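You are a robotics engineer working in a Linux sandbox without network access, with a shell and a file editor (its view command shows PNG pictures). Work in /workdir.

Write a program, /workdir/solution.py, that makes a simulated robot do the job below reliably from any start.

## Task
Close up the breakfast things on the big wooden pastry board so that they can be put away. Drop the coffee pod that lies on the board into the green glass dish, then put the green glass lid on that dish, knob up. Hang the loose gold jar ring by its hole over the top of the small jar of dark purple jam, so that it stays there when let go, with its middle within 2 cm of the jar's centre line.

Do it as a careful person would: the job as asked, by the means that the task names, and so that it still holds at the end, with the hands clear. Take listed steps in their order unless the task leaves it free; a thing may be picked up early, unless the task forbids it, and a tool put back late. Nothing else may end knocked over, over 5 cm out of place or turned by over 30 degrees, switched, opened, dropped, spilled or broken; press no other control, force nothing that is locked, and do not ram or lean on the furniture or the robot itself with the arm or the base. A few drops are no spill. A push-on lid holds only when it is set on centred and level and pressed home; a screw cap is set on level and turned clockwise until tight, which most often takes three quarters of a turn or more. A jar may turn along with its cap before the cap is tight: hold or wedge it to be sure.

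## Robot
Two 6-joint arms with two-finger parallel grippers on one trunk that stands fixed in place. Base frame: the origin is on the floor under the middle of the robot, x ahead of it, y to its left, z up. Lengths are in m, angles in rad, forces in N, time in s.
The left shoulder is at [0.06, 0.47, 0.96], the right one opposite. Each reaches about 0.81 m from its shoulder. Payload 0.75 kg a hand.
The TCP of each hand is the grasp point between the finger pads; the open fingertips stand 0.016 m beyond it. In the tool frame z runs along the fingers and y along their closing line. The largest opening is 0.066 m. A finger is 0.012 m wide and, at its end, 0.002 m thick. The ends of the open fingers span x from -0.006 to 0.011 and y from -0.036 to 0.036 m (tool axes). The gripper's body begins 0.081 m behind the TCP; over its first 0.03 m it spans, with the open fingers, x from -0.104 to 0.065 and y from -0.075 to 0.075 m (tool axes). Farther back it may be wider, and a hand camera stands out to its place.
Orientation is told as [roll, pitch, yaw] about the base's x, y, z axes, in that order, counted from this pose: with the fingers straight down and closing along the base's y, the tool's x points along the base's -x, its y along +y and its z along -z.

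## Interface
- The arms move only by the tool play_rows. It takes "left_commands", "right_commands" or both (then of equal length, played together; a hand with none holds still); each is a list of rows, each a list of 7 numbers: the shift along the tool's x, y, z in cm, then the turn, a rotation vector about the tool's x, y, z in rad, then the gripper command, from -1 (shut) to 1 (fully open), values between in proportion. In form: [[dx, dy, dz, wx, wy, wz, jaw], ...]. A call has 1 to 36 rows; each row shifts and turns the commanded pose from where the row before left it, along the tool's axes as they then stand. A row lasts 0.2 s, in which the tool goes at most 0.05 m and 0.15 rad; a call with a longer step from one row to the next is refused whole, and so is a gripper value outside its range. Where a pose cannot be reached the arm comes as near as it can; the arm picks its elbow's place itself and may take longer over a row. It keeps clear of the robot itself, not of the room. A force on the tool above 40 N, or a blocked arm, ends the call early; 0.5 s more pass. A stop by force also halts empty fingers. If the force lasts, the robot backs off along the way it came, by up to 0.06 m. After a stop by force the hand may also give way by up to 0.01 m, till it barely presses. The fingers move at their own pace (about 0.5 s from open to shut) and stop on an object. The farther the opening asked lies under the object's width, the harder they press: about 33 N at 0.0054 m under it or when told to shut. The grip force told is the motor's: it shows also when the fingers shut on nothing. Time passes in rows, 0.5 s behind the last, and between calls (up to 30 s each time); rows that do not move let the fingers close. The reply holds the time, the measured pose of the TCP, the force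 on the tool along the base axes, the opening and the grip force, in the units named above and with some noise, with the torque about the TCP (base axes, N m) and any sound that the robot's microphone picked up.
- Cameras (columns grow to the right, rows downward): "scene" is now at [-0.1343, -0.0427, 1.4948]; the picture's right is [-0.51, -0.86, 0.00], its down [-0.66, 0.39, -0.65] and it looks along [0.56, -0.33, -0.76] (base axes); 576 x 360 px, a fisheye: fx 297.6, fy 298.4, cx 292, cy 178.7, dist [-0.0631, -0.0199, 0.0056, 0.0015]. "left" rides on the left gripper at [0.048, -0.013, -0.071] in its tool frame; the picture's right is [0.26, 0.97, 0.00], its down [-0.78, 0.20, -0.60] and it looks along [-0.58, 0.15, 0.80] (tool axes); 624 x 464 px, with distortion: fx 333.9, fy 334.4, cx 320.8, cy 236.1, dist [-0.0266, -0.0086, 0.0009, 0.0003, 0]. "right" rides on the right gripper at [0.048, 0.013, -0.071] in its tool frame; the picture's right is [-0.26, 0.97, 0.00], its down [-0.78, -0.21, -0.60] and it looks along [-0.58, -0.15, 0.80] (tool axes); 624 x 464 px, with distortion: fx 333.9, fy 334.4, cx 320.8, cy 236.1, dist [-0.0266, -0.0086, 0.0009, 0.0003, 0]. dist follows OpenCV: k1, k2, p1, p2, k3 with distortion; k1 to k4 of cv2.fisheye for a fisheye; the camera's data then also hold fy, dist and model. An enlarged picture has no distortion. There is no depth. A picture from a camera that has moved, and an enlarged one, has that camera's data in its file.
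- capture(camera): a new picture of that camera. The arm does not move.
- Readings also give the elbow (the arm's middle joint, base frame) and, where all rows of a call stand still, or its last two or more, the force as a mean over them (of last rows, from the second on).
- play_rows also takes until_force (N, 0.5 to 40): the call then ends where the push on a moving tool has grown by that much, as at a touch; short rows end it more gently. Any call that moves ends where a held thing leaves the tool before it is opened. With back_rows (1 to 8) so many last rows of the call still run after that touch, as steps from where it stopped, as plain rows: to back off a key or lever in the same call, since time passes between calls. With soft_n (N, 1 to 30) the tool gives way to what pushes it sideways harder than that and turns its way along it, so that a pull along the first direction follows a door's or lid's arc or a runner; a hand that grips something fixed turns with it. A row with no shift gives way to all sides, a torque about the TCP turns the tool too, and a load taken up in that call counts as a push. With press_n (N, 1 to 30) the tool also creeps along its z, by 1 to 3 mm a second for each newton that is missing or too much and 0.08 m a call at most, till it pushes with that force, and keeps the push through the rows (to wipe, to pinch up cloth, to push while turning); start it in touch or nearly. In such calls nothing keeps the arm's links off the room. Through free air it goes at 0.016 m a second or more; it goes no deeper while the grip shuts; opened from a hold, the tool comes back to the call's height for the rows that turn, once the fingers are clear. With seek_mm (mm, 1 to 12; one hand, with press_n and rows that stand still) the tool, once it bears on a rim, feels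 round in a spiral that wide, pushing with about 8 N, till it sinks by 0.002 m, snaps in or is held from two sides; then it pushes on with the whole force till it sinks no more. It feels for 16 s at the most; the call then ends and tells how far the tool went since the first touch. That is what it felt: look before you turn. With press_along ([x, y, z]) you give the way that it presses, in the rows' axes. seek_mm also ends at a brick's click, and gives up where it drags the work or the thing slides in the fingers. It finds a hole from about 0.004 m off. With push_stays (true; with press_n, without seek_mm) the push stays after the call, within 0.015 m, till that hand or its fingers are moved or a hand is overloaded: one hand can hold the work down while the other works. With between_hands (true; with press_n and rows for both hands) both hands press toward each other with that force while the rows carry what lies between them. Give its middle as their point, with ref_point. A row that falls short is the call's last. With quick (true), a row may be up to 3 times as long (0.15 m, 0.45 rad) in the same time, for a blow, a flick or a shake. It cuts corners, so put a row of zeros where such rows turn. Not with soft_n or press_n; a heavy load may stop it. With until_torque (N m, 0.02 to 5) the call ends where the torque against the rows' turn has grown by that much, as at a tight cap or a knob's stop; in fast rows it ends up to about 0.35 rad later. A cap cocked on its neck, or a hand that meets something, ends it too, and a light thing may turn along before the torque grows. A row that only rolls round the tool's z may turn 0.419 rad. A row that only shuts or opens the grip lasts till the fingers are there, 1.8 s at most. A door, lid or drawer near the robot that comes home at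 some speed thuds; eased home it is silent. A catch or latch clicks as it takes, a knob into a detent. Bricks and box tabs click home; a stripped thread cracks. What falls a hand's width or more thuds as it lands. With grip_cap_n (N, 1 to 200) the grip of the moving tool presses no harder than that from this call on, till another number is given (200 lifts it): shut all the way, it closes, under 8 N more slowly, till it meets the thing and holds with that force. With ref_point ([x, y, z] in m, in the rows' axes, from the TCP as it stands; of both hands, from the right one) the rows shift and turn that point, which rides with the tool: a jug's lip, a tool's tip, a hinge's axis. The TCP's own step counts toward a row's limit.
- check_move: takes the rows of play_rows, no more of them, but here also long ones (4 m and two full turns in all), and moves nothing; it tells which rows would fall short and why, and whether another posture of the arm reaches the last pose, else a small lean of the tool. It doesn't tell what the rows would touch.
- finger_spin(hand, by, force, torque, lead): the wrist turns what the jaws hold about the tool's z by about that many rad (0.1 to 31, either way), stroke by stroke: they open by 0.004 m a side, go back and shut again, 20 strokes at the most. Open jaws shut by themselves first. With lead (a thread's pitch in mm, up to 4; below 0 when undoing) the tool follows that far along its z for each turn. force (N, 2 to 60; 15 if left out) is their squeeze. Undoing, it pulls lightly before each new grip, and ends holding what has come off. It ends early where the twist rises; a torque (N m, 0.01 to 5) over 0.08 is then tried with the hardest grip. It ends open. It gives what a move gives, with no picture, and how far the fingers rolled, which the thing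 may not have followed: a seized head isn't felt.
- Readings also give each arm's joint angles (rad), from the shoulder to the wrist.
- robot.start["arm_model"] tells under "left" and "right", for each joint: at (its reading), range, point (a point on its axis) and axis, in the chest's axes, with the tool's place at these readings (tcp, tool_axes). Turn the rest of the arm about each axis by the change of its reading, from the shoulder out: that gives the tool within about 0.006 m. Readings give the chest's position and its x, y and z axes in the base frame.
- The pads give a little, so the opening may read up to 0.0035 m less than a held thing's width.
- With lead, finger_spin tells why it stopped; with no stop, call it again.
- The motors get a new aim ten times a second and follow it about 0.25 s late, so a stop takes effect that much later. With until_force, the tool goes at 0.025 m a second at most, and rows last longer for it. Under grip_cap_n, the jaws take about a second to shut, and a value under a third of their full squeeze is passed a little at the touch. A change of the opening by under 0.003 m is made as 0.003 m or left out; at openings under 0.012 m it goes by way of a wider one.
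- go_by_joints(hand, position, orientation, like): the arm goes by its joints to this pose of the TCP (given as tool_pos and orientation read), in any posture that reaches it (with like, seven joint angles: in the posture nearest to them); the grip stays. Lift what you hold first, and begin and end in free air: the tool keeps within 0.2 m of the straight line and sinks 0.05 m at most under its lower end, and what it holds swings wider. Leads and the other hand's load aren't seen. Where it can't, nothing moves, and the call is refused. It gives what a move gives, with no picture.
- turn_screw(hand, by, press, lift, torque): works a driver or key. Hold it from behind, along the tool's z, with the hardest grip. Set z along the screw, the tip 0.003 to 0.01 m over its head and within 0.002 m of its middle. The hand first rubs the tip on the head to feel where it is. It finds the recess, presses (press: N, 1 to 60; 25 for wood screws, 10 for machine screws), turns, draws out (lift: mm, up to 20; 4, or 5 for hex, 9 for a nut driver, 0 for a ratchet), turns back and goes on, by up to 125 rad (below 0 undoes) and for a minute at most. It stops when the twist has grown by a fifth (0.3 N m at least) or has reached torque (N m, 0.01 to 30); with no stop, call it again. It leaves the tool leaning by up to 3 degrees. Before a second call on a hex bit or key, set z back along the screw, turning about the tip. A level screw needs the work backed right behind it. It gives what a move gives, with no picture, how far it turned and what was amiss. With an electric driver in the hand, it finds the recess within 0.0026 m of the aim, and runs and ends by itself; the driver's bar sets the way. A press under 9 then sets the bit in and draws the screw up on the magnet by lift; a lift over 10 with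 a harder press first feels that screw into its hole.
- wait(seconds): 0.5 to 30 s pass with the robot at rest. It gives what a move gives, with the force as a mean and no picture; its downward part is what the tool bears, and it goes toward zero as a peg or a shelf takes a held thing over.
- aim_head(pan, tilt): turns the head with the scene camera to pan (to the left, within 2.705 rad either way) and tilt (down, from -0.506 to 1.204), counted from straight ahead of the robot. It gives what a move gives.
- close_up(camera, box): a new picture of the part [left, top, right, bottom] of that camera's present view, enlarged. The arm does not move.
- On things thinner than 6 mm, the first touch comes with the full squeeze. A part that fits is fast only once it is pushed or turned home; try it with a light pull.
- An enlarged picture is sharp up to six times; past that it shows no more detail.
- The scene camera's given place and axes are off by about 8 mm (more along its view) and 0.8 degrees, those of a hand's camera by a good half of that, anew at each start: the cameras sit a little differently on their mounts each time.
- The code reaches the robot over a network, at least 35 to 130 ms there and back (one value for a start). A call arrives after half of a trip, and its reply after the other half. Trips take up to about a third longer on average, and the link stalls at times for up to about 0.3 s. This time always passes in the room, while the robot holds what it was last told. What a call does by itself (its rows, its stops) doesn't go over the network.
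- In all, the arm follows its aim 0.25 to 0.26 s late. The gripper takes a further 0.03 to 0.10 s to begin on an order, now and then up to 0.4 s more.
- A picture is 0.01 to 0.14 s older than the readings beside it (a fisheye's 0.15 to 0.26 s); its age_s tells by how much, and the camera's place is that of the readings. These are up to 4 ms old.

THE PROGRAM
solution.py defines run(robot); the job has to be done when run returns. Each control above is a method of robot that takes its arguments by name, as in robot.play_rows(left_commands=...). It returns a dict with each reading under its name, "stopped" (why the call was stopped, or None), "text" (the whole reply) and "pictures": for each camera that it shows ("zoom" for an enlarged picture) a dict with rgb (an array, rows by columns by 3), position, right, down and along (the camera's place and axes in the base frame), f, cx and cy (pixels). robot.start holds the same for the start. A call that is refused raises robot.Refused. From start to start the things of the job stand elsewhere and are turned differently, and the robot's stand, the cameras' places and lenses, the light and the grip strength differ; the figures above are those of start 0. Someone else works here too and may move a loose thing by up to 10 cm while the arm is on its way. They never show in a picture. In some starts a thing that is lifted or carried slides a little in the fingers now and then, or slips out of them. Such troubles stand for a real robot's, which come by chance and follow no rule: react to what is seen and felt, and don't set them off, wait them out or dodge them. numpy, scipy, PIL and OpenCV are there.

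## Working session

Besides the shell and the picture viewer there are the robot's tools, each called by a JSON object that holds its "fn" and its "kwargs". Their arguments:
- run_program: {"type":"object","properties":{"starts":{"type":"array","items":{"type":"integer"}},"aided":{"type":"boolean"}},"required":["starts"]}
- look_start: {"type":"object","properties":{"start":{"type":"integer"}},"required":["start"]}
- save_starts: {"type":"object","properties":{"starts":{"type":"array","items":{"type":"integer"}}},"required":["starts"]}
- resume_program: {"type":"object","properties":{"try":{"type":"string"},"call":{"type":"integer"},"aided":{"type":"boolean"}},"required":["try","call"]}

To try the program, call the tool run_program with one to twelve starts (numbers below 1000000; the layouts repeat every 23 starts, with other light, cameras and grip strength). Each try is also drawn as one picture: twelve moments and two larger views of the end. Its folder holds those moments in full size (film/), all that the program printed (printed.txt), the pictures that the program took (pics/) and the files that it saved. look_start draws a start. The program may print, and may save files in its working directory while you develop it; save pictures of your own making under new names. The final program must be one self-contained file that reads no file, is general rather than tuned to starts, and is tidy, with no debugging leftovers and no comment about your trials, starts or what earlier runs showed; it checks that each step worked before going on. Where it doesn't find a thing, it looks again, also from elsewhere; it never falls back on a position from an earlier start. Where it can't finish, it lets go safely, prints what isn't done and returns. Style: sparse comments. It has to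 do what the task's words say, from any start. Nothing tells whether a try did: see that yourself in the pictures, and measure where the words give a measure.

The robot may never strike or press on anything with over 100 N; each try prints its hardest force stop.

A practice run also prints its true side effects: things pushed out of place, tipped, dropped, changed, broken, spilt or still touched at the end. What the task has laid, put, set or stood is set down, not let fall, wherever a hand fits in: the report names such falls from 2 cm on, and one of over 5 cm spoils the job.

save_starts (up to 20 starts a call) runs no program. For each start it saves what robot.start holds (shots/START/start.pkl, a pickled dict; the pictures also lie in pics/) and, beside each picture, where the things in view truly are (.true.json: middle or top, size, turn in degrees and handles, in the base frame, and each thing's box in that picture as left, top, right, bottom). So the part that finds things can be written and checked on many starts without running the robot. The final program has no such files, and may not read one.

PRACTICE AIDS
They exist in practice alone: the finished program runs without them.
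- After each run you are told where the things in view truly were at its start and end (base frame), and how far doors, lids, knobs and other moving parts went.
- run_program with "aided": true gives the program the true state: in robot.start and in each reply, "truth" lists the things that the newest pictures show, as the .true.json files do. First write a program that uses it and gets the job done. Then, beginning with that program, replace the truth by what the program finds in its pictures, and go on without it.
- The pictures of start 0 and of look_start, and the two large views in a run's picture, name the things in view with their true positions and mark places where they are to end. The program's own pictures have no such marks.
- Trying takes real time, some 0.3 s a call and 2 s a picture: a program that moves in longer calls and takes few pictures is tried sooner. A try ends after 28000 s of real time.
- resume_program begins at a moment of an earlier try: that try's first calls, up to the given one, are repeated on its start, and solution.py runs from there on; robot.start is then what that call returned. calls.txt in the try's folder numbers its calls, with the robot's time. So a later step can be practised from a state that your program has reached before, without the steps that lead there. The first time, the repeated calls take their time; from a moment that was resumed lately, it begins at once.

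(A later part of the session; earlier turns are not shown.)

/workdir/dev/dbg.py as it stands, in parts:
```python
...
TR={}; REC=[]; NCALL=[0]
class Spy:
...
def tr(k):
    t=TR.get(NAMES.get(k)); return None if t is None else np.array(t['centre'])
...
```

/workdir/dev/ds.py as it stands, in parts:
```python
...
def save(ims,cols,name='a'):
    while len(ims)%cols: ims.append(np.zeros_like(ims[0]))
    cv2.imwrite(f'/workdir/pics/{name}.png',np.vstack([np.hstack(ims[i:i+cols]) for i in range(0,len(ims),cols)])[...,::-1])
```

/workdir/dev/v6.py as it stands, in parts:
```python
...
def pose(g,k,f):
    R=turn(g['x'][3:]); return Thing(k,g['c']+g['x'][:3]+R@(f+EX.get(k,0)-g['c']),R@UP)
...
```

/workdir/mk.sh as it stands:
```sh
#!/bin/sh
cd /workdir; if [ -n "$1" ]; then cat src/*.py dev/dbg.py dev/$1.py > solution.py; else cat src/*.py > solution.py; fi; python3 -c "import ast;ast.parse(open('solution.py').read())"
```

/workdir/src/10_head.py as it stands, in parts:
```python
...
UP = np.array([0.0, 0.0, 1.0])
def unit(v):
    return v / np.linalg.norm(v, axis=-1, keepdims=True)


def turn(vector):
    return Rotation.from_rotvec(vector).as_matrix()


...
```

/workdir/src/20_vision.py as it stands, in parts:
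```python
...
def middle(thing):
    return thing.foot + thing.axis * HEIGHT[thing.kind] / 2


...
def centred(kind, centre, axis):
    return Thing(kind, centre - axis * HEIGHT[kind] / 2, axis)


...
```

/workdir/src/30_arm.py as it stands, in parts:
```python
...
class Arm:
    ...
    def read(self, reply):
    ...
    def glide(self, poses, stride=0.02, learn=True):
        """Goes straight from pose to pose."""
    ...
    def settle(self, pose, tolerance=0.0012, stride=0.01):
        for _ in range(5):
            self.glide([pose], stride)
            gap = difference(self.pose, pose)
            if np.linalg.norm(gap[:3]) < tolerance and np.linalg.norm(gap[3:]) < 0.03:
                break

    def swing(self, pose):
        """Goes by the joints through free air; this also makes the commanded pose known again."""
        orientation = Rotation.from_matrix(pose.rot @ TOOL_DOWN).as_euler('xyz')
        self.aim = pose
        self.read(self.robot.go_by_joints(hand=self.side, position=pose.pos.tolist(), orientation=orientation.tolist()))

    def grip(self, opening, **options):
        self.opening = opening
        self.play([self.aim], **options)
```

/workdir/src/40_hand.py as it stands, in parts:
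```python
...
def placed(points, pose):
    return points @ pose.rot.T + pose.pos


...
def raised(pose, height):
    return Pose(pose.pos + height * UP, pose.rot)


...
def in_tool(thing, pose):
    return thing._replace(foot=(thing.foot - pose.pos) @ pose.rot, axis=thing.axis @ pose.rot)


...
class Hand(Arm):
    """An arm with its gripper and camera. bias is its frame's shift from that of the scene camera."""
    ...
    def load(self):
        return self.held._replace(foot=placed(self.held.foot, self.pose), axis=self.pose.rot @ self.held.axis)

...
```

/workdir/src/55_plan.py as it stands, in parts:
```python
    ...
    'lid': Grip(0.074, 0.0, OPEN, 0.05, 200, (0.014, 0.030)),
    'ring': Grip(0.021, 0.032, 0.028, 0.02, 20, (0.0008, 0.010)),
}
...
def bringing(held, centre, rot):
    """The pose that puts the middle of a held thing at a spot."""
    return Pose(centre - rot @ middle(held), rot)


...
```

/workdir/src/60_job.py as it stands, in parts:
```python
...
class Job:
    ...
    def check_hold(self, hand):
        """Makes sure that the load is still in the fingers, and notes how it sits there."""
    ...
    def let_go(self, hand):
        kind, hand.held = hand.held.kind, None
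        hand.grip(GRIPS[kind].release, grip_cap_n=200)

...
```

{"fn": "run_program", "kwargs": {"starts": [19,12,0,8,1,3], "aided": true}}

```text
start 19: the program ran to its end; ended at 120 s after 110 calls; force stops 0; side effects: none; picture: runs/022_start19/film.png
truly, at the start (base frame, m): coffee pod middle [0.555, 0.159, 0.956], turned 0.0 degrees; candy dish middle [0.575, -0.061, 0.967], turned 0.0 degrees; candy dish lid middle [0.575, -0.211, 0.983], turned 0.0 degrees; jar ring middle [0.557, 0.064, 0.942], turned 0.0 degrees; preserve jar middle [0.65, 0.054, 0.98], turned 0.0 degrees
truly, at the end (base frame, m): coffee pod middle [0.555, 0.159, 0.956], turned 0.0 degrees; candy dish middle [0.575, -0.061, 0.967], turned 0.0 degrees; candy dish lid middle [0.573, -0.057, 1.049], turned 19.0 degrees; jar ring middle [0.567, 0.067, 0.942], turned 20.0 degrees; preserve jar middle [0.678, 0.011, 0.98], turned 0.0 degrees
truly, parts that move: island top drawer slides from 0 (shut) to 410 (open) mm: 0 at the start, 0 to 0 on the way, 0 at the end
SB 27 the pod is not where it was
pod -> [-20. 220. -11.] 0 | 0.20
lid [61. 58.] [-3.  2. 82.] 2 -> [-2.  4. 82.] 0 | [ 1.  4. 79.] 0 0.71
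SB 97 the jar has been moved
ring [56.  8.] [-111.   56.  -38.] 0 -> [-111.   56.  -38.] 0 | [ -4. -11.  49.] 34 0.32
Done.

start 12: the program ran to its end; ended at 140 s after 142 calls; force stops 0; side effects: none; picture: runs/022_start12/film.png
truly, at the start (base frame, m): coffee pod middle [0.555, 0.226, 0.956], turned 0.0 degrees; candy dish middle [0.575, 0.006, 0.967], turned 0.0 degrees; candy dish lid middle [0.575, -0.144, 0.983], turned 0.0 degrees; jar ring middle [0.557, 0.131, 0.942], turned 0.0 degrees; preserve jar middle [0.65, 0.121, 0.98], turned 0.0 degrees
truly, at the end (base frame, m): coffee pod middle [0.574, 0.002, 0.962], turned -3.0 degrees; candy dish middle [0.575, 0.006, 0.967], turned 0.0 degrees; candy dish lid middle [0.578, 0.004, 1.049], turned 37.0 degrees; jar ring middle [0.766, 0.144, 0.942], turned 161.0 degrees; preserve jar middle [0.65, 0.121, 0.98], turned 0.0 degrees
truly, parts that move: island top drawer slides from 0 (shut) to 410 (open) mm: 0 at the start, 0 to 0 on the way, 0 at the end
pod [ 60. -62.] [ 4.  0. 34.] 9 -> [-1. -4. -5.] 82 | 0.17
lid [66. 48.] [ 3. -2. 82.] 0 -> [ 3. -2. 82.] 0 | [ 1. -1. 81.] 1 0.59
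ring [ 56. -31.] [ 5. -2. 61.] 7 -> [116.  23. -38.] 180 | [-9. -2. 49.] 4 0.44
Done.

start 0: the program ran to its end; ended at 157 s after 145 calls; force stops 0; side effects: none; picture: runs/022_start0/film.png
truly, at the start (base frame, m): coffee pod middle [0.485, 0.135, 0.956], turned 0.0 degrees; candy dish middle [0.505, -0.085, 0.967], turned 0.0 degrees; candy dish lid middle [0.505, -0.235, 0.983], turned 0.0 degrees; jar ring middle [0.487, 0.04, 0.942], turned 0.0 degrees; preserve jar middle [0.58, 0.03, 0.98], turned 0.0 degrees
truly, at the end (base frame, m): candy dish middle [0.505, -0.085, 0.967], turned 0.0 degrees; candy dish lid middle [0.503, -0.085, 1.049], turned 33.0 degrees; jar ring middle [0.581, 0.024, 1.025], turned 11.0 degrees; preserve jar middle [0.58, 0.03, 0.98], turned 0.0 degrees
truly, parts that move: island top drawer slides from 0 (shut) to 410 (open) mm: 0 at the start, 0 to 0 on the way, 0 at the end
SB 27 the pod is not where it was
pod -> [-20. 220. -11.] 0 | 0.02
pod [ 55. -66.] [-11.  10.  33.] 4 -> [ 5. -1. -5.] 82 | 0.18
SB 68 the lid has been moved
lid -> [  23. -130.   16.] 0 | None
lid [41. 62.] [-3.  3. 86.] 4 -> [-2.  0. 82.] 0 | [-0. -3. 80.] 1 0.70
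ring [ 56. -48.] [ 2. -1. 58.] 8 -> [ 1. -6. 45.] 31 | [-9. -5. 49.] 21 0.62
Done.

start 8: the program ran to its end; ended at 124 s after 117 calls; force stops 0; side effects: none; picture: runs/022_start8/film.png
truly, at the start (base frame, m): coffee pod middle [0.457, 0.235, 0.956], turned 0.0 degrees; candy dish middle [0.477, 0.015, 0.967], turned 0.0 degrees; candy dish lid middle [0.477, -0.135, 0.983], turned 0.0 degrees; jar ring middle [0.459, 0.14, 0.942], turned 0.0 degrees; preserve jar middle [0.552, 0.13, 0.98], turned 0.0 degrees; ramekin middle [0.547, 0.245, 0.957], turned 0.0 degrees
truly, at the end (base frame, m): candy dish middle [0.477, 0.015, 0.967], turned 0.0 degrees; candy dish lid middle [0.475, 0.018, 1.049], turned 18.0 degrees; jar ring middle [0.547, 0.132, 1.025], turned 30.0 degrees; preserve jar middle [0.552, 0.13, 0.98], turned 0.0 degrees; ramekin middle [0.547, 0.245, 0.957], turned 0.0 degrees
truly, parts that move: island top drawer slides from 0 (shut) to 410 (open) mm: 0 at the start, 0 to 0 on the way, 0 at the end
pod [ 35. -75.] [-2.  2. 18.] 0 -> [-3.  2. -4.] 0 | 0.20
lid [46. 57.] [-2.  2. 83.] 1 -> [-2.  3. 82.] 0 | [-1.  2. 82.] 1 0.63
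ring [ 41. -41.] [ 2.  2. 61.] 13 -> [-5.  2. 45.] 31 | [-13.  -1.  49.] 45 0.64
Done.

start 1: the program ran to its end; ended at 122 s after 118 calls; force stops 0; side effects: none; picture: runs/022_start1/film.png
truly, at the start (base frame, m): coffee pod middle [0.421, 0.135, 0.956], turned 0.0 degrees; candy dish middle [0.441, -0.085, 0.967], turned 0.0 degrees; candy dish lid middle [0.441, -0.235, 0.983], turned 0.0 degrees; jar ring middle [0.423, 0.04, 0.942], turned 0.0 degrees; preserve jar middle [0.516, 0.03, 0.98], turned 0.0 degrees; ramekin middle [0.511, 0.145, 0.957], turned 0.0 degrees
truly, at the end (base frame, m): candy dish middle [0.441, -0.085, 0.967], turned 0.0 degrees; candy dish lid middle [0.44, -0.084, 1.049], turned 40.0 degrees; jar ring middle [0.629, 0.043, 0.942], turned -147.0 degrees; preserve jar middle [0.516, 0.03, 0.98], turned 0.0 degrees; ramekin middle [0.511, 0.145, 0.957], turned 0.0 degrees
truly, parts that move: island top drawer slides from 0 (shut) to 410 (open) mm: 0 at the start, 0 to 0 on the way, 0 at the end
pod [ 50. -76.] [ 2.  0. 29.] 5 -> [-1. -7. -5.] 82 | 0.21
lid [41. 73.] [-1.  1. 83.] 1 -> [-1.  1. 82.] 0 | [-1.  0. 80.] 1 0.71
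ring [ 46. -51.] [ 7. -2. 58.] 8 -> [113.  13. -38.] 180 | [-7.  3. 48.] 5 0.62
Done.

start 3: the program ran to its end; ended at 135 s after 127 calls; force stops 0; side effects: none; picture: runs/022_start3/film.png
truly, at the start (base frame, m): coffee pod middle [0.441, 0.235, 0.956], turned 0.0 degrees; candy dish middle [0.461, 0.015, 0.967], turned 0.0 degrees; candy dish lid middle [0.461, -0.135, 0.983], turned 0.0 degrees; jar ring middle [0.443, 0.14, 0.942], turned 0.0 degrees; preserve jar middle [0.536, 0.13, 0.98], turned 0.0 degrees; ramekin middle [0.531, 0.245, 0.957], turned 0.0 degrees
truly, at the end (base frame, m): candy dish middle [0.461, 0.015, 0.967], turned 0.0 degrees; candy dish lid middle [0.459, 0.015, 1.049], turned 27.0 degrees; jar ring middle [0.537, 0.124, 1.025], turned 11.0 degrees; preserve jar middle [0.536, 0.13, 0.98], turned 0.0 degrees; ramekin middle [0.531, 0.245, 0.957], turned 0.0 degrees
truly, parts that move: island top drawer slides from 0 (shut) to 410 (open) mm: 0 at the start, 0 to 0 on the way, 0 at the end
pod [ 30. -76.] [ 2.  2. 14.] 2 -> [-1.  5. -4.] 0 | 0.20
lid [46. 64.] [-1. -1. 85.] 2 -> [-2.  0. 82.] 0 | [-0.  0. 82.] 1 0.67
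ring [ 41. -42.] [ 2. -1. 60.] 10 -> [ 1. -6. 45.] 32 | [-10.  -6.  49.] 20 0.57
Done.
```

```bash
cd /workdir; grep -v '^[a-z]* mid' runs/022_start1/log.txt | tail -22; head -14 runs/022_start19/log.txt | tail -8;  head -14 runs/022_start0/log.txt | tail -8; cat > dev/m2.py <<'E'
import sys,glob,os
from PIL import Image, ImageDraw
# usage: m2.py cols width run:pattern:index ...
cols=int(sys.argv[1]); W=int(sys.argv[2]); ims=[]
for a in sys.argv[3:]:
    r,p,ix=a.split(':'); f=sorted(glob.glob(f'/workdir/runs/{r}/pics/*{p}*.png')) if p!='film' else sorted(glob.glob(f'/workdir/runs/{r}/film/*.png'))
    for i in ix.split(','):
        x=f[int(i)] if i[0]!='n' else [y for y in f if int(os.path.basename(y).split('_')[0])>=int(i[1:])][0]
        im=Image.open(x).convert('RGB')
        if 'left' in x or 'right' in x: im=im.rotate(180)
        im=im.resize((W,int(W*im.height/im.width)),Image.LANCZOS); ImageDraw.Draw(im).text((3,3),r+' '+os.path.basename(x),fill=(0,255,255)); ims.append(im)
rows=[ims[i:i+cols] for i in range(0,len(ims),cols)]; H=[max(i.height for i in r) for r in rows]
o=Image.new('RGB',(W*cols,sum(H)))
for j,r in enumerate(rows):
    for i,im in enumerate(r): o.paste(im,(i*W,sum(H[:j])))
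o.save('/workdir/pics/a.png'); print(o.size)
E
python3 dev/m2.py 4 380 022_start1:left:-2,-1 022_start12:left:-2,-1 022_start19:left:2,3 022_start0:left:2,3 022_start1:zoom:-2,-1 022_start0:zoom:-1 022_start19:zoom:n28
```

```text
  w 0.0241 held [16.3  0.  20.1] bias [  4.9  -9.3 -10.8] lean [-1.8 -1.2 -0. ]
    16 hand  lid mid=[ 442.9  -88.7 1070.4] ax=[-0.  -0.3] sc=0.57 err=[ 2.9 -0.7  4.4] ttilt=0 d [ 0.4 -0.6 -0.1]
    17 scene lid mid=[ 437.2  -81.9 1074.6] ax=[-0.4 -0.4] sc=0.75 err=[-2.8  6.1  8.6] ttilt=0 d [-0.8 -2.4 -6.6]
   expect 47 dish mid=[437.9 -78.4 977.7] ax=[0. 0.] sc=0.82 err=[-3.1  6.6 10.7] ttilt=0 [ 0.4  0.  -0. ]
LETGO lid lid [41. 73.] [-1.  1. 83.] 1 0.0241
    18 scene lid mid=[ 436.9  -78.1 1057.7] ax=[-0.8 -0.1] sc=0.71 err=[-3.1  5.9  8.7] ttilt=0 d [-0.6  0.4 -2.1]
lid [41. 73.] [-1.  1. 83.] 1 -> [-1.  1. 82.] 0 | [-1.  0. 80.] 1 0.71
   expect 112 jar mid=[510.9  36.8 990.8] ax=[-0.1 -0. ] sc=0.75 err=[-5.1  6.8 10.8] ttilt=0 [-0. -0.  0.]
    19 hand  jar mid=[525.1  26.5 974.2] ax=[-0.6  0.9] sc=0.79 err=[ 9.1 -3.5 -5.8] ttilt=0 d [ 3.7 -9.4 -6. ]
PICK ring left [ 45. -50.] 1
   expect 91 ring mid=[415.6  45.5 952.9] ax=[-0.2  0. ] sc=0.77 err=[-7.4  5.5 10.9] ttilt=0 [-0.2 -0.   0. ]
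    20 hand  ring mid=[426.4  45.6 939.1] ax=[ 0.8 -0.8] sc=0.81 err=[ 3.4  5.6 -2.9] ttilt=0 d [-2.1  8.1  3.2]
    21 hand  ring mid=[426.9  44.5 940.2] ax=[ 0.1 -0. ] sc=0.83 err=[ 3.9  4.5 -1.8] ttilt=0 d [-0.3 -0.2  0.2]
    22 hand  ring mid=[426.5  44.9 940.4] ax=[ 0.1 -0.2] sc=0.83 err=[ 3.5  4.9 -1.6] ttilt=0 d [-0.5  0.4  0.1]
    23 hand  ring mid=[425.5  53.  961.4] ax=[1.6 1.8] sc=0.94 err=[ 3.5  4.  -1.6] ttilt=2 d [-0.5  1.8  1.5]
  w 0.005 held [  5.9 -30.6   8.5] bias [ 11.2  -1.2 -12.8] lean [ 0.6 -2.8  0. ]
    24 hand  ring mid=[ 523.1   26.2 1061. ] ax=[1.9 3.3] sc=0.89 err=[ 1.1  4.2 -1. ] ttilt=4 d [-0.3 -0.5  0. ]
    25 scene ring mid=[ 513.3   28.8 1073.6] ax=[0.1 4.8] sc=0.71 err=[-8.7  6.8 11.6] ttilt=4 d [ 2.9 -5.4 -4.3]
   expect 86 jar mid=[510.8  36.8 990.8] ax=[-0. -0.] sc=0.71 err=[-5.2  6.8 10.8] ttilt=0 [-0.1 -0.   0. ]
LETGO ring ring [ 46. -51.] [ 7. -2. 58.] 8 0.0049
ring [ 46. -51.] [ 7. -2. 58.] 8 -> [113.  13. -38.] 180 | [-7.  3. 48.] 5 0.62
Done.
PICK pod left [ 60.  -11.8] 1
    6 hand  pod mid=[558.2 169.1 959.2] ax=[ 1.3 -0.3] sc=0.53 err=[ 3.2 10.1  3.2] ttilt=0 d [-8.2 21.4  6. ]
    7 hand  pod mid=[561.3 168.5 956.1] ax=[-0.4 -0.1] sc=0.71 err=[6.3 9.5 0.1] ttilt=0 d [ 2.3 -0.4 -4.3]
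    8 hand  pod mid=[550.8 167.6 959.9] ax=[ 0. -0.] sc=0.32 err=[-4.2  8.6  3.9] ttilt=0 d [-10.4  -0.8   3.9]
Setback: the pod is not where it was
pod -> [-20. 220. -11.] 0 | 0.20
PICK lid right [55.  39.1] 1
   expect 104 lid mid=[ 582.8 -222.4  980.2] ax=[-0.1 -0.1] sc=0.64 err=[  7.8 -11.4  -2.8] ttilt=0 [-0.  -0.1 -0. ]
PICK pod left [ 55.  -18.6] 1
   expect 45 pod mid=[476.2 129.9 954.2] ax=[ 0.  -0.1] sc=0.77 err=[-8.8 -5.1 -1.8] ttilt=0 [ 0.2 -0.1  0. ]
    6 hand  pod mid=[482.6 139.8 950.9] ax=[ 0.8 -1.1] sc=0.74 err=[-2.4  4.8 -5.1] ttilt=0 d [ 6.5  9.7 -3.4]
    7 hand  pod mid=[484.2 139.5 952.6] ax=[ 0. -0.] sc=0.68 err=[-0.8  4.5 -3.4] ttilt=0 d [0.8 0.8 0.6]
    8 hand  pod mid=[476.5 140.4 956.5] ax=[0. 0.] sc=0.36 err=[-8.5  5.4  0.5] ttilt=0 d [-7.8  0.9  3.9]
Setback: the pod is not where it was
pod -> [-20. 220. -11.] 0 | 0.02
PICK pod left [ 50.  -18.6] 1
(1520, 944)
```

View /workdir/pics/a.png

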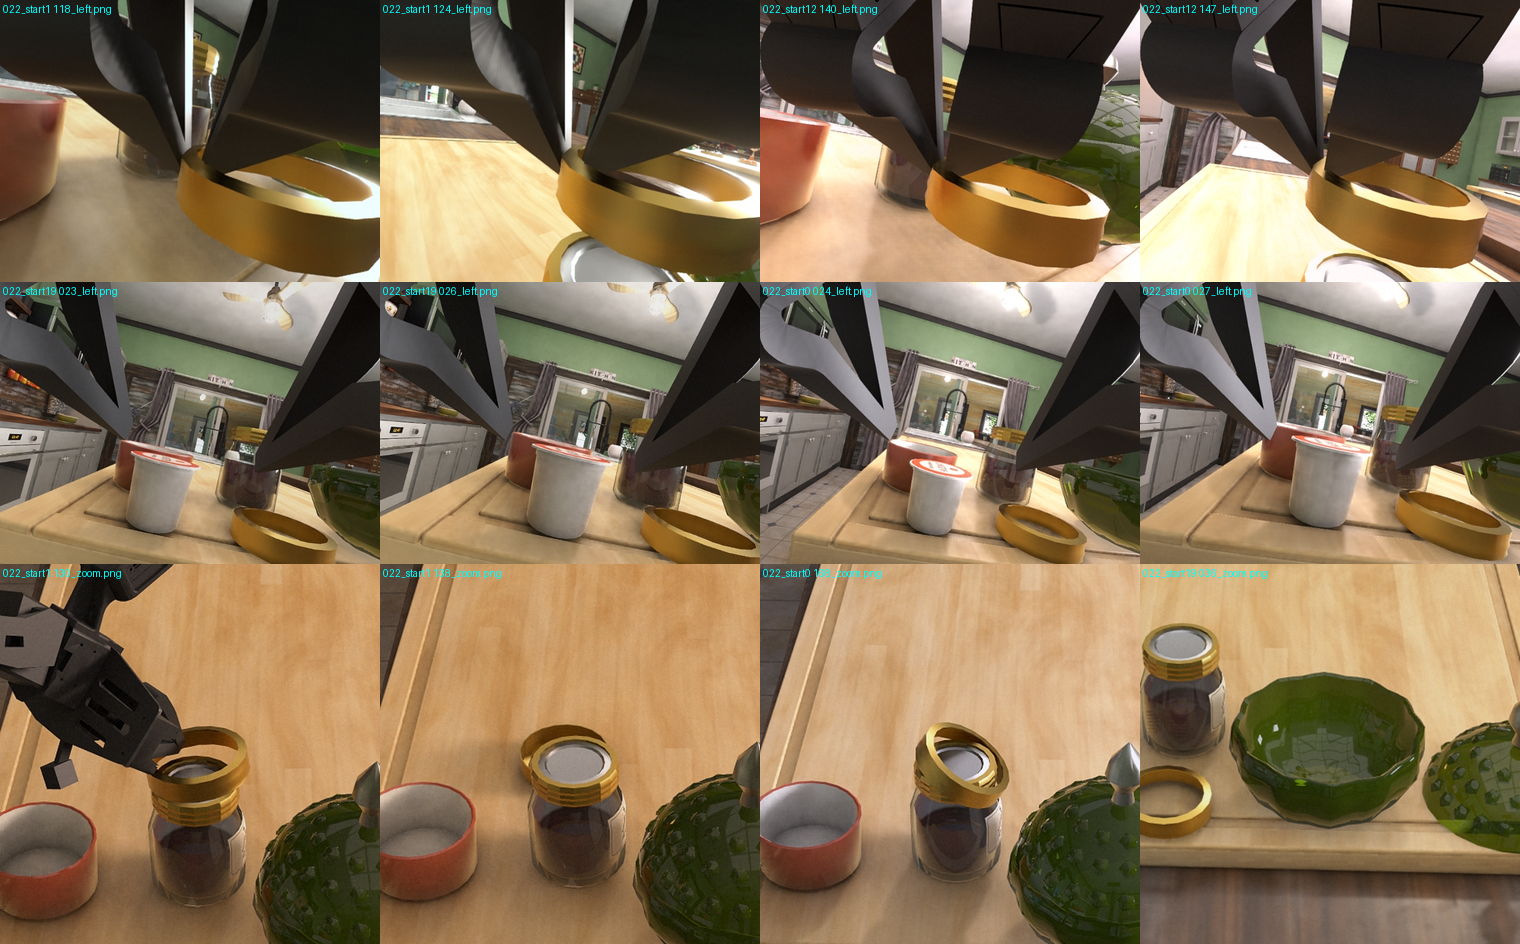

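```bash
cd /workdir; for r in runs/021_start9 runs/021_start2 runs/022_*; do echo $r; grep -E '^jar mid|hand  jar|hand  ring|scene ring|^ring \[' $r/log.txt | sed -E 's/mid=\[[^]]*\] //; s/ d \[.*//; s/ +/ /g' | grep -v 'ttilt=0$' | tr '\n' ';' ; grep -E '^jar mid|hand  jar' $r/log.txt | sed -E 's/.*(sc=.*err=\[[^]]*\]).*/\1/; s/ +/ /g' | tr '\n' ';'; echo; done
```

```text
runs/021_start9
 22 hand ring ax=[ 0.7 -0. ] sc=0.83 err=[5.2 8.5 1.1] ttilt=1; 23 hand ring ax=[ 0.9 -0.4] sc=0.84 err=[ 1.4 8.6 -0.7] ttilt=2; 24 scene ring ax=[ 2.4 -0. ] sc=0.75 err=[-1.2 0.6 -8.4] ttilt=2;ring [ 45. -38.] [-1. -1. 55.] 2 -> [-5. 0. 46.] 31;sc=0.72 err=[-3.1 -0.9 -6.5];sc=0.87 err=[2.1 4.7 0.9];
runs/021_start2
 23 hand ring ax=[-0.2 -0.3] sc=0.76 err=[-2.2 -1. -5.2] ttilt=1; 24 scene ring ax=[-0.6 -0.2] sc=0.75 err=[-10.8 0.4 -3.6] ttilt=1;ring [ 40. -54.] [ 2. 1. 54.] 1 -> [ 2. 0. 50.] 10;sc=0.76 err=[-10. 1.3 -3. ];sc=0.92 err=[-2.1 -0.3 -5.9];
runs/022_start0
 27 hand ring ax=[-0.8 3.9] sc=0.71 err=[ 1.7 3.2 -0.1] ttilt=4; 28 hand ring ax=[-5.3 7. ] sc=0.78 err=[0.1 1.4 1.3] ttilt=8; 29 scene ring ax=[-6. 6.] sc=0.78 err=[-14. -7.6 -2.3] ttilt=8;ring [ 56. -48.] [ 2. -1. 58.] 8 -> [ 1. -6. 45.] 31 | [-9. -5. 49.] 21 0.62;sc=0.75 err=[-12.2 -6.9 -1.8];sc=0.88 err=[4.4 1.3 2.7];
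runs/022_start1
 23 hand ring ax=[1.6 1.8] sc=0.94 err=[ 3.5 4. -1.6] ttilt=2; 24 hand ring ax=[1.9 3.3] sc=0.89 err=[ 1.1 4.2 -1. ] ttilt=4; 25 scene ring ax=[0.1 4.8] sc=0.71 err=[-8.7 6.8 11.6] ttilt=4;ring [ 46. -51.] [ 7. -2. 58.] 8 -> [113. 13. -38.] 180 | [-7. 3. 48.] 5 0.62;sc=0.75 err=[-5.1 6.8 10.8];sc=0.79 err=[ 9.1 -3.5 -5.8];
runs/022_start12
 24 hand ring ax=[-0.7 2.3] sc=0.79 err=[-4.4 -5.1 -2.7] ttilt=6; 25 hand ring ax=[-5.1 1.7] sc=0.74 err=[-3.8 -1.3 0.9] ttilt=6; 26 scene ring ax=[-6.5 3.8] sc=0.74 err=[ 8.5 -5.7 8.2] ttilt=6;ring [ 56. -31.] [ 5. -2. 61.] 7 -> [116. 23. -38.] 180 | [-9. -2. 49.] 4 0.44;sc=0.72 err=[11.3 -5.2 7.8];sc=0.75 err=[-0.5 -4.4 -0.8];
runs/022_start19
 20 hand ring ax=[-7.9 -0.2] sc=0.82 err=[ 3.4 8.1 -3.2] ttilt=8; 21 hand ring ax=[-11.1 10.6] sc=0.85 err=[ 3.4 3.1 -1.6] ttilt=14; 22 scene ring ax=[-12.1 9.7] sc=0.76 err=[ 8.9 -11.4 -3.6] ttilt=14;ring [56. 8.] [-111. 56. -38.] 0 -> [-111. 56. -38.] 0 | [ -4. -11. 49.] 34 0.32;sc=0.73 err=[ 10.4 -12. -2.8];sc=0.88 err=[ 4.5 2.5 -0.6];
runs/022_start3
 23 hand ring ax=[-6.6 8.2] sc=0.87 err=[2.1 0.4 1.8] ttilt=11; 24 hand ring ax=[-8.7 7.9] sc=0.86 err=[0.4 0.7 3. ] ttilt=11; 25 scene ring ax=[-7.8 8.7] sc=0.79 err=[-2.3 0.4 -6.7] ttilt=11;ring [ 41. -42.] [ 2. -1. 60.] 10 -> [ 1. -6. 45.] 32 | [-10. -6. 49.] 20 0.57;sc=0.74 err=[-1. 1. -6.6];sc=0.87 err=[1.6 1.3 3.8];
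runs/022_start8
 23 hand ring ax=[-9.2 8.8] sc=0.87 err=[-1. -1. 2.4] ttilt=13; 24 hand ring ax=[-8.4 7.9] sc=0.87 err=[-1.5 -0.7 1.9] ttilt=12; 25 scene ring ax=[-8.2 8.2] sc=0.80 err=[ -6.1 1.7 -10.6] ttilt=12;ring [ 41. -41.] [ 2. 2. 61.] 13 -> [-5. 2. 45.] 31 | [-13. -1. 49.] 45 0.64;sc=0.72 err=[ -2.2 3.2 -12.3];sc=0.90 err=[ 0.9 -0.1 2.4];
```

```bash
cd /workdir; tail -32 runs/022_start1/calls.txt | cut -c1-90 | head -16; python3 - <<'E'
import pickle
R=pickle.load(open('runs/022_start1/rec.pkl','rb')); print(R[-1]['truth'])
E
python3 -c "import mujoco" 2>&1 | tail -1; cat dev/t_r1.py | head -30
```

```text
87 89.0 s play_rows
88 89.1 s close_up
89 89.2 s capture
90 90.4 s play_rows
91 91.8 s play_rows
92 92.8 s play_rows
93 92.9 s capture
94 94.3 s play_rows
95 94.4 s capture
96 95.6 s play_rows
97 96.6 s play_rows
98 97.6 s play_rows
99 99.8 s play_rows
100 101.8 s play_rows
101 101.8 s capture
102 104.5 s play_rows
{'name': 'jar ring', 'centre': [0.522, 0.022, 1.062], 'size': [0.069, 0.071, 0.016], 'yaw': 0.0, 'tilt': 4, 'foot_top_z': [1.051, 1.073]}
def run(robot):
    global VERB
    robot=Spy(robot); job=Job(robot); B=job.board; VERB=False
    job.prepare()
    ring,jar=B.things['ring'],B.things['jar']
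    try:
        hand=job.pick(ring,Thing('ring',jar.foot+0.1*UP),0); print('picked',hand.side,ang(hand.pose.rot),hand.width,hand.bias*1000,rotvec(hand.lean)*57.3); VERB=True
        hand.glide([raised(hand.pose,0.03)],0.01); job.check_hold(hand)
        P=Pose(np.array([0.42,0.15,1.15]),facing(0.8,-0.5)); job.travel(hand,P); job.spot_load(hand)
        for a in (1.2,2.4,0):
            hand.glide([Pose(P.pos,P.rot@turn([0,0,a]))]); B.zoom(middle(hand.load())-hand.bias,0.05)
        top=jar.foot+0.092*UP
        pose=job.choose_delivery(hand,[(0,top+0.008*UP)],0,0.04,0.02,['jar']); print('place',ang(pose.rot))
        job.travel(hand,moved(raised(pose,0.04),hand.bias)); job.check_hold(hand); s=job.spot_load(hand)
        rot=turn(np.cross(s.axis,UP))@pose.rot
        hand.settle(bringing(hand,top+0.03*UP+hand.bias,rot)); job.spot_load(hand)
        def st(tag): robot.capture(camera='scene'); print(tag,'ring-jar',(tr('ring')-tr('jar'))*1000,'tilt',TR['jar ring']['tilt'],'hand',(middle(hand.load())-hand.bias-top)*1000)
        st('hover'); off=(tr('ring')-tr('jar')-(middle(hand.load())-hand.bias-top)-[0,0,0.046]); print('off',off*1000)
        hand.settle(bringing(hand,top+0.013*UP+hand.bias-off,rot),0.0007); st('13')
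        for h in (0.008,0.004,0,-0.005,-0.012):
            hand.glide([bringing(hand,top+h*UP+hand.bias-off,rot)],0.002,learn=False); st(h)
        hand.look(); B.zoom(top,0.05)
        hand.grip(0.02); st('open'); hand.glide([raised(hand.pose,0.04)],0.005); st('up'); hand.look(); B.zoom(top,0.05)
    finally: dump()
```

```bash
cd /workdir; grep -n '' runs/022_start1/calls.txt | sed -n '103,112p' | cut -c1-60; cat > dev/t_x1.py <<'E'
import pickle,os
def run(robot):
    global VERB
    VERB=False
    trials=[l.split() for l in open('/workdir/dev/trials.txt')]; n=int(open('/workdir/dev/count.txt').read()); open('/workdir/dev/count.txt','w').write(str(n+1))
    th,d,e,dz=map(float,trials[n])
    st=dict(pickle.load(open('/workdir/shots/1/start.pkl','rb'))); st.update({k:v for k,v in robot.start.items()})
    robot=Spy(robot); robot.start=st
    h=Hand(robot,'left'); h.opening=0.0; h.swing(h.reading); h.lean=turn(np.radians([0.6,-2.8,0]))
    print(st.keys())
E
echo "0 0 0 0" > dev/trials.txt; echo 0 > dev/count.txt; ./mk.sh t_x1
```

```text
103:103 105.5 s play_rows
104:104 106.7 s play_rows
105:105 107.6 s play_rows
106:106 107.7 s capture
107:107 107.8 s close_up
108:108 108.0 s close_up
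109:109 109.4 s play_rows
110:110 110.4 s play_rows
111:111 111.8 s play_rows
112:112 111.8 s close_up
```

{"fn": "resume_program", "kwargs": {"try": "022_start1", "call": 106, "aided": true}}

```text
start 1: the program ran to its end; ended at 109 s after 1 calls; force stops 0; side effects: jar band is still touched; picture: runs/023_start1/film.png
truly, at the start (base frame, m): coffee pod middle [0.421, 0.135, 0.956], turned 0.0 degrees; candy dish middle [0.441, -0.085, 0.967], turned 0.0 degrees; candy dish lid middle [0.441, -0.235, 0.983], turned 0.0 degrees; jar ring middle [0.423, 0.04, 0.942], turned 0.0 degrees; preserve jar middle [0.516, 0.03, 0.98], turned 0.0 degrees; ramekin middle [0.511, 0.145, 0.957], turned 0.0 degrees
truly, at the end (base frame, m): candy dish middle [0.441, -0.085, 0.967], turned 0.0 degrees; candy dish lid middle [0.44, -0.084, 1.049], turned 40.0 degrees; jar ring middle [0.522, 0.022, 1.057], turned 0.0 degrees; preserve jar middle [0.516, 0.03, 0.98], turned 0.0 degrees; ramekin middle [0.511, 0.145, 0.957], turned 0.0 degrees; pastry board middle [0.761, -0.048, 0.922], turned -1.0 degrees
truly, parts that move: island top drawer slides from 0 (shut) to 410 (open) mm: 0 at the start, 0 to 0 on the way, 0 at the end; island second drawer slides from 0 (shut) to 410 (open) mm: 0 at the start, 0 to 0 on the way, 0 at the end
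dict_keys(['stopped', 'text', 'time', 'left_tool_pos', 'left_orientation', 'left_force', 'left_torque', 'left_gripper_width', 'left_finger_force', 'left_joint angles', 'left_elbow', 'right_tool_pos', 'right_orientation', 'right_force', 'right_torque', 'right_gripper_width', 'right_finger_force', 'right_joint angles', 'right_elbow', 'chest position', 'chest axes', 'head pan, tilt', 'pictures', 'arm_model', 'taken', 'truth'])
```

```bash
cd /workdir; cat dev/count.txt; cat > dev/t_x1.py <<'E'
import pickle,os
def run(robot):
    global VERB
    VERB=False
    trials=[l.split() for l in open('/workdir/dev/trials.txt')]; n=int(open('/workdir/dev/count.txt').read()); open('/workdir/dev/count.txt','w').write(str(n+1))
    th,d,e,dz=map(float,trials[n][:4]); th=np.radians(th)
    robot=Spy(robot); job=Job(robot); h=job.hands[0]; h.opening=0.0; h.swing(raised(h.reading,0.005)); h.lean=turn(np.radians([0.6,-2.8,0]))
    h.held=in_tool(centred('ring',placed(np.array([5.9,-30.6,8.5])/1000,h.pose),UP),h.pose)
    job.check_hold(h); job.check_hold(h)
    low=-unit(h.pose.rot[:,2]*[1,1,0]); lat=np.cross(UP,-low)
    if len(trials[n])>4: low,lat=-lat,-low
    axis=np.cos(th)*UP+np.sin(th)*low
    rot=turn(unit(np.cross(h.load().axis,axis))*np.arccos(h.load().axis@axis))@h.pose.rot
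    jar=np.array([0.516,0.03,0.98]); goal=jar+(0.046+0.008*np.cos(th)+dz/1000)*UP+low*(d/1000+0.008*np.sin(th))+lat*e/1000
    def true(): robot.capture(camera='scene'); return tr('ring')
    def rel(): r=(true()-jar)*1000; return f"low {r@low:.1f} lat {r@lat:.1f} z {r[2]:.0f} t {TR['jar ring']['tilt']}"
    hv=0.004+0.03*np.sin(th); off=true()-middle(h.load())
    h.settle(bringing(h.held,goal-off+(hv+0.008)*UP,rot)); h.settle(bringing(h.held,goal-off+hv*UP,rot),0.0007); off=true()-middle(h.load())
    h.glide([bringing(h.held,goal-off,rot)],0.003,learn=False); a=rel()
    job.let_go(h); b=rel(); h.glide([raised(h.pose,0.04)],0.006); print(trials[n],a,'|',b,'|',rel())
E
cat > dev/trials.txt <<'E'
0 4 0 -1
0 7 0 -1
0 0 6 -1
0 0 -6 -1
15 -2 0 -1
15 3 0 -1
15 7 0 -1
15 3 4 -1
E
echo 0 > dev/count.txt; ./mk.sh t_x1
```

```text
1
```

{"fn": "resume_program", "kwargs": {"try": "022_start1", "call": 106, "aided": true}}

```text
start 1: the program ran to its end; ended at 124 s after 21 calls; force stops 0; side effects: none; picture: runs/024_start1/film.png
truly, at the start (base frame, m): coffee pod middle [0.421, 0.135, 0.956], turned 0.0 degrees; candy dish middle [0.441, -0.085, 0.967], turned 0.0 degrees; candy dish lid middle [0.441, -0.235, 0.983], turned 0.0 degrees; jar ring middle [0.423, 0.04, 0.942], turned 0.0 degrees; preserve jar middle [0.516, 0.03, 0.98], turned 0.0 degrees; ramekin middle [0.511, 0.145, 0.957], turned 0.0 degrees
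truly, at the end (base frame, m): candy dish middle [0.441, -0.085, 0.967], turned 0.0 degrees; candy dish lid middle [0.44, -0.084, 1.049], turned 40.0 degrees; jar ring middle [0.573, 0.07, 0.943], turned -22.0 degrees; preserve jar middle [0.516, 0.03, 0.98], turned 0.0 degrees; ramekin middle [0.511, 0.145, 0.957], turned 0.0 degrees; pastry board middle [0.761, -0.048, 0.922], turned -1.0 degrees
['0', '4', '0', '-1'] low 3.6 lat 0.3 z 57 t 1 | low 9.1 lat -1.7 z 46 t 37 | low -4.6 lat 69.5 z -34 t 1
```

{"fn": "resume_program", "kwargs": {"try": "022_start1", "call": 106, "aided": true}}

```text
start 1: the program ran to its end; ended at 122 s after 19 calls; force stops 0; side effects: none; picture: runs/025_start1/film.png
truly, at the start (base frame, m): coffee pod middle [0.421, 0.135, 0.956], turned 0.0 degrees; candy dish middle [0.441, -0.085, 0.967], turned 0.0 degrees; candy dish lid middle [0.441, -0.235, 0.983], turned 0.0 degrees; jar ring middle [0.423, 0.04, 0.942], turned 0.0 degrees; preserve jar middle [0.516, 0.03, 0.98], turned 0.0 degrees; ramekin middle [0.511, 0.145, 0.957], turned 0.0 degrees
truly, at the end (base frame, m): candy dish middle [0.441, -0.085, 0.967], turned 0.0 degrees; candy dish lid middle [0.44, -0.084, 1.049], turned 40.0 degrees; jar ring middle [0.512, 0.043, 1.024], turned -17.0 degrees; preserve jar middle [0.516, 0.03, 0.98], turned 0.0 degrees; ramekin middle [0.511, 0.145, 0.957], turned 0.0 degrees; pastry board middle [0.761, -0.048, 0.922], turned -1.0 degrees
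['0', '7', '0', '-1'] low 7.7 lat -1.5 z 55 t 1 | low 13.1 lat -3.5 z 45 t 41 | low 12.6 lat 5.0 z 44 t 40
```

```bash
cd /workdir; sed -i "s/'ring': Grip(0.021, 0.032, 0.028, 0.02, 20/'ring': Grip(0.021, 0.032, 0.028, 0.036, 20/" src/55_plan.py; sed -i 's/h.glide(\[raised(h.pose,0.04)\],0.006)/h.glide([backed(h.pose,0.05)],0.006)/' dev/t_x1.py
cat > dev/trials.txt <<'E'
0 -6 0 -1
0 0 6 -1
0 0 -6 -1
0 10 0 -1
15 3 0 -1
15 -2 0 -1
E
echo 0 > dev/count.txt; ./mk.sh t_x1
```

```text
(no output)
```

{"fn": "resume_program", "kwargs": {"try": "022_start1", "call": 106, "aided": true}}

```text
start 1: the program ran to its end; ended at 123 s after 20 calls; force stops 0; side effects: none; picture: runs/026_start1/film.png
truly, at the start (base frame, m): coffee pod middle [0.421, 0.135, 0.956], turned 0.0 degrees; candy dish middle [0.441, -0.085, 0.967], turned 0.0 degrees; candy dish lid middle [0.441, -0.235, 0.983], turned 0.0 degrees; jar ring middle [0.423, 0.04, 0.942], turned 0.0 degrees; preserve jar middle [0.516, 0.03, 0.98], turned 0.0 degrees; ramekin middle [0.511, 0.145, 0.957], turned 0.0 degrees
truly, at the end (base frame, m): candy dish middle [0.441, -0.085, 0.967], turned 0.0 degrees; candy dish lid middle [0.44, -0.084, 1.049], turned 40.0 degrees; jar ring middle [0.521, 0.025, 1.024], turned 11.0 degrees; preserve jar middle [0.516, 0.03, 0.98], turned 0.0 degrees; ramekin middle [0.511, 0.145, 0.957], turned 0.0 degrees; pastry board middle [0.761, -0.048, 0.922], turned -1.0 degrees
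['0', '-6', '0', '-1'] low -7.2 lat -0.7 z 55 t 1 | low -6.6 lat -1.4 z 48 t 22 | low -7.0 lat 0.8 z 44 t 31
```

{"fn": "resume_program", "kwargs": {"try": "022_start1", "call": 106, "aided": true}}

```text
start 1: the program ran to its end; ended at 121 s after 18 calls; force stops 0; side effects: none; picture: runs/027_start1/film.png
truly, at the start (base frame, m): coffee pod middle [0.421, 0.135, 0.956], turned 0.0 degrees; candy dish middle [0.441, -0.085, 0.967], turned 0.0 degrees; candy dish lid middle [0.441, -0.235, 0.983], turned 0.0 degrees; jar ring middle [0.423, 0.04, 0.942], turned 0.0 degrees; preserve jar middle [0.516, 0.03, 0.98], turned 0.0 degrees; ramekin middle [0.511, 0.145, 0.957], turned 0.0 degrees
truly, at the end (base frame, m): candy dish middle [0.441, -0.085, 0.967], turned 0.0 degrees; candy dish lid middle [0.44, -0.084, 1.049], turned 40.0 degrees; jar ring middle [0.528, 0.035, 1.023], turned -36.0 degrees; preserve jar middle [0.516, 0.03, 0.98], turned 0.0 degrees; ramekin middle [0.511, 0.145, 0.957], turned 0.0 degrees; pastry board middle [0.761, -0.048, 0.922], turned -1.0 degrees
['0', '0', '6', '-1'] low -0.7 lat 7.2 z 57 t 1 | low -3.6 lat 12.5 z 43 t 39 | low -3.6 lat 12.5 z 43 t 39
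```

{"fn": "resume_program", "kwargs": {"try": "022_start1", "call": 106, "aided": true}}

```text
start 1: the program ran to its end; ended at 122 s after 19 calls; force stops 0; side effects: none; picture: runs/028_start1/film.png
truly, at the start (base frame, m): coffee pod middle [0.421, 0.135, 0.956], turned 0.0 degrees; candy dish middle [0.441, -0.085, 0.967], turned 0.0 degrees; candy dish lid middle [0.441, -0.235, 0.983], turned 0.0 degrees; jar ring middle [0.423, 0.04, 0.942], turned 0.0 degrees; preserve jar middle [0.516, 0.03, 0.98], turned 0.0 degrees; ramekin middle [0.511, 0.145, 0.957], turned 0.0 degrees
truly, at the end (base frame, m): candy dish middle [0.441, -0.085, 0.967], turned 0.0 degrees; candy dish lid middle [0.44, -0.084, 1.049], turned 40.0 degrees; jar ring middle [0.506, 0.026, 1.025], turned 10.0 degrees; preserve jar middle [0.515, 0.029, 0.98], turned 0.0 degrees; ramekin middle [0.511, 0.145, 0.957], turned 0.0 degrees; pastry board middle [0.761, -0.048, 0.922], turned -1.0 degrees
['0', '0', '-6', '-1'] low -2.0 lat -5.5 z 55 t 1 | low -1.7 lat -9.1 z 53 t 15 | low 3.2 lat -10.3 z 45 t 37
```

{"fn": "resume_program", "kwargs": {"try": "022_start1", "call": 106, "aided": true}}

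```text
start 1: the program ran to its end; ended at 124 s after 21 calls; force stops 0; side effects: none; picture: runs/029_start1/film.png
truly, at the start (base frame, m): coffee pod middle [0.421, 0.135, 0.956], turned 0.0 degrees; candy dish middle [0.441, -0.085, 0.967], turned 0.0 degrees; candy dish lid middle [0.441, -0.235, 0.983], turned 0.0 degrees; jar ring middle [0.423, 0.04, 0.942], turned 0.0 degrees; preserve jar middle [0.516, 0.03, 0.98], turned 0.0 degrees; ramekin middle [0.511, 0.145, 0.957], turned 0.0 degrees
truly, at the end (base frame, m): candy dish middle [0.441, -0.085, 0.967], turned 0.0 degrees; candy dish lid middle [0.44, -0.084, 1.049], turned 40.0 degrees; jar ring middle [0.468, 0.121, 0.967], turned 97.0 degrees; preserve jar middle [0.516, 0.03, 0.98], turned 0.0 degrees; ramekin middle [0.511, 0.145, 0.957], turned 0.0 degrees; pastry board middle [0.761, -0.048, 0.922], turned -1.0 degrees
['0', '10', '0', '-1'] low 9.2 lat -0.3 z 54 t 1 | low 18.0 lat 1.6 z 43 t 47 | low 101.0 lat 19.8 z -13 t 121
```

{"fn": "resume_program", "kwargs": {"try": "022_start1", "call": 106, "aided": true}}

```text
start 1: the program ran to its end; ended at 122 s after 18 calls; force stops 0; side effects: none; picture: runs/030_start1/film.png
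truly, at the start (base frame, m): coffee pod middle [0.421, 0.135, 0.956], turned 0.0 degrees; candy dish middle [0.441, -0.085, 0.967], turned 0.0 degrees; candy dish lid middle [0.441, -0.235, 0.983], turned 0.0 degrees; jar ring middle [0.423, 0.04, 0.942], turned 0.0 degrees; preserve jar middle [0.516, 0.03, 0.98], turned 0.0 degrees; ramekin middle [0.511, 0.145, 0.957], turned 0.0 degrees
truly, at the end (base frame, m): candy dish middle [0.441, -0.085, 0.967], turned 0.0 degrees; candy dish lid middle [0.44, -0.084, 1.049], turned 40.0 degrees; jar ring middle [0.457, 0.112, 0.964], turned 125.0 degrees; preserve jar middle [0.516, 0.03, 0.98], turned 0.0 degrees; ramekin middle [0.511, 0.145, 0.957], turned 0.0 degrees; pastry board middle [0.761, -0.048, 0.922], turned -1.0 degrees
['15', '3', '0', '-1'] low 6.4 lat 0.0 z 54 t 15 | low 15.6 lat -6.7 z 44 t 45 | low 100.9 lat 5.5 z -16 t 130
```

{"fn": "resume_program", "kwargs": {"try": "022_start1", "call": 106, "aided": true}}

```text
start 1: the program ran to its end; ended at 124 s after 20 calls; force stops 0; side effects: none; picture: runs/031_start1/film.png
truly, at the start (base frame, m): coffee pod middle [0.421, 0.135, 0.956], turned 0.0 degrees; candy dish middle [0.441, -0.085, 0.967], turned 0.0 degrees; candy dish lid middle [0.441, -0.235, 0.983], turned 0.0 degrees; jar ring middle [0.423, 0.04, 0.942], turned 0.0 degrees; preserve jar middle [0.516, 0.03, 0.98], turned 0.0 degrees; ramekin middle [0.511, 0.145, 0.957], turned 0.0 degrees
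truly, at the end (base frame, m): candy dish middle [0.441, -0.085, 0.967], turned 0.0 degrees; candy dish lid middle [0.44, -0.084, 1.049], turned 40.0 degrees; jar ring middle [0.491, 0.098, 0.967], turned -2.0 degrees; preserve jar middle [0.517, 0.03, 0.98], turned 0.0 degrees; ramekin middle [0.511, 0.145, 0.957], turned 0.0 degrees; pastry board middle [0.761, -0.048, 0.922], turned -1.0 degrees
['15', '-2', '0', '-1'] low 0.2 lat 1.4 z 64 t 18 | low 16.4 lat 6.8 z 43 t 47 | low 68.6 lat 23.2 z -13 t 123
```

```bash
cd /workdir; python3 - <<'E'
p='dev/t_x1.py'; s=open(p).read()
s=s.replace("    if len(trials[n])>4: low,lat=-lat,-low\n","")
s=s.replace("(0.046+0.008*np.cos(th)+dz/1000)*UP+low*(d/1000+0.008*np.sin(th))","(0.054+dz/1000)*UP+low*d/1000")
s=s.replace("    h.glide([bringing(h.held,goal-off,rot)],0.003,learn=False); a=rel()","    h.grip(0.0,grip_cap_n=float(trials[n][4])); z=rel()+f' {h.squeeze}'; h.glide([bringing(h.held,goal-off,rot)],0.002,learn=False); a=z+' | '+rel()")
open(p,'w').write(s)
E
cat > dev/trials.txt <<'E'
15 -3 0 -2 4
15 -3 0 -2 2
E
echo 0 > dev/count.txt; ./mk.sh t_x1; python3 dev/m2.py 4 380 022_start8:left:-3,-2 022_start3:left:-3,-2 021_start9:left:-3,-2 021_start2:left:-3,-2
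```

```text
(1520, 564)
```

{"fn": "resume_program", "kwargs": {"try": "022_start1", "call": 106, "aided": true}}

```text
start 1: the program ran to its end; ended at 127 s after 23 calls; force stops 0; side effects: none; picture: runs/032_start1/film.png
truly, at the start (base frame, m): coffee pod middle [0.421, 0.135, 0.956], turned 0.0 degrees; candy dish middle [0.441, -0.085, 0.967], turned 0.0 degrees; candy dish lid middle [0.441, -0.235, 0.983], turned 0.0 degrees; jar ring middle [0.423, 0.04, 0.942], turned 0.0 degrees; preserve jar middle [0.516, 0.03, 0.98], turned 0.0 degrees; ramekin middle [0.511, 0.145, 0.957], turned 0.0 degrees
truly, at the end (base frame, m): candy dish middle [0.441, -0.085, 0.967], turned 0.0 degrees; candy dish lid middle [0.44, -0.084, 1.049], turned 40.0 degrees; jar ring middle [0.515, 0.028, 1.027], turned 3.0 degrees; preserve jar middle [0.516, 0.03, 0.98], turned 0.0 degrees; ramekin middle [0.511, 0.145, 0.957], turned 0.0 degrees; pastry board middle [0.761, -0.048, 0.922], turned -1.0 degrees
['15', '-3', '0', '-2', '4'] low -3.9 lat -3.1 z 69 t 16 4.5 | low -4.1 lat 1.9 z 64 t 16 | low -3.0 lat -1.1 z 54 t 0 | low -0.9 lat -2.0 z 47 t 17
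```

{"fn": "resume_program", "kwargs": {"try": "022_start1", "call": 106, "aided": true}}

```text
start 1: the program ran to its end; ended at 126 s after 22 calls; force stops 0; side effects: none; picture: runs/033_start1/film.png
truly, at the start (base frame, m): coffee pod middle [0.421, 0.135, 0.956], turned 0.0 degrees; candy dish middle [0.441, -0.085, 0.967], turned 0.0 degrees; candy dish lid middle [0.441, -0.235, 0.983], turned 0.0 degrees; jar ring middle [0.423, 0.04, 0.942], turned 0.0 degrees; preserve jar middle [0.516, 0.03, 0.98], turned 0.0 degrees; ramekin middle [0.511, 0.145, 0.957], turned 0.0 degrees
truly, at the end (base frame, m): candy dish middle [0.441, -0.085, 0.967], turned 0.0 degrees; candy dish lid middle [0.44, -0.084, 1.049], turned 40.0 degrees; jar ring middle [0.427, 0.09, 0.959], turned 118.0 degrees; preserve jar middle [0.516, 0.03, 0.98], turned 0.0 degrees; ramekin middle [0.511, 0.145, 0.957], turned 0.0 degrees; pastry board middle [0.761, -0.048, 0.922], turned -1.0 degrees
['15', '-3', '0', '-2', '2'] low -2.5 lat -3.3 z 67 t 16 4.8 | low -2.8 lat 0.3 z 63 t 16 | low -1.6 lat -1.3 z 56 t 5 | low 103.3 lat -24.6 z -23 t 158
```

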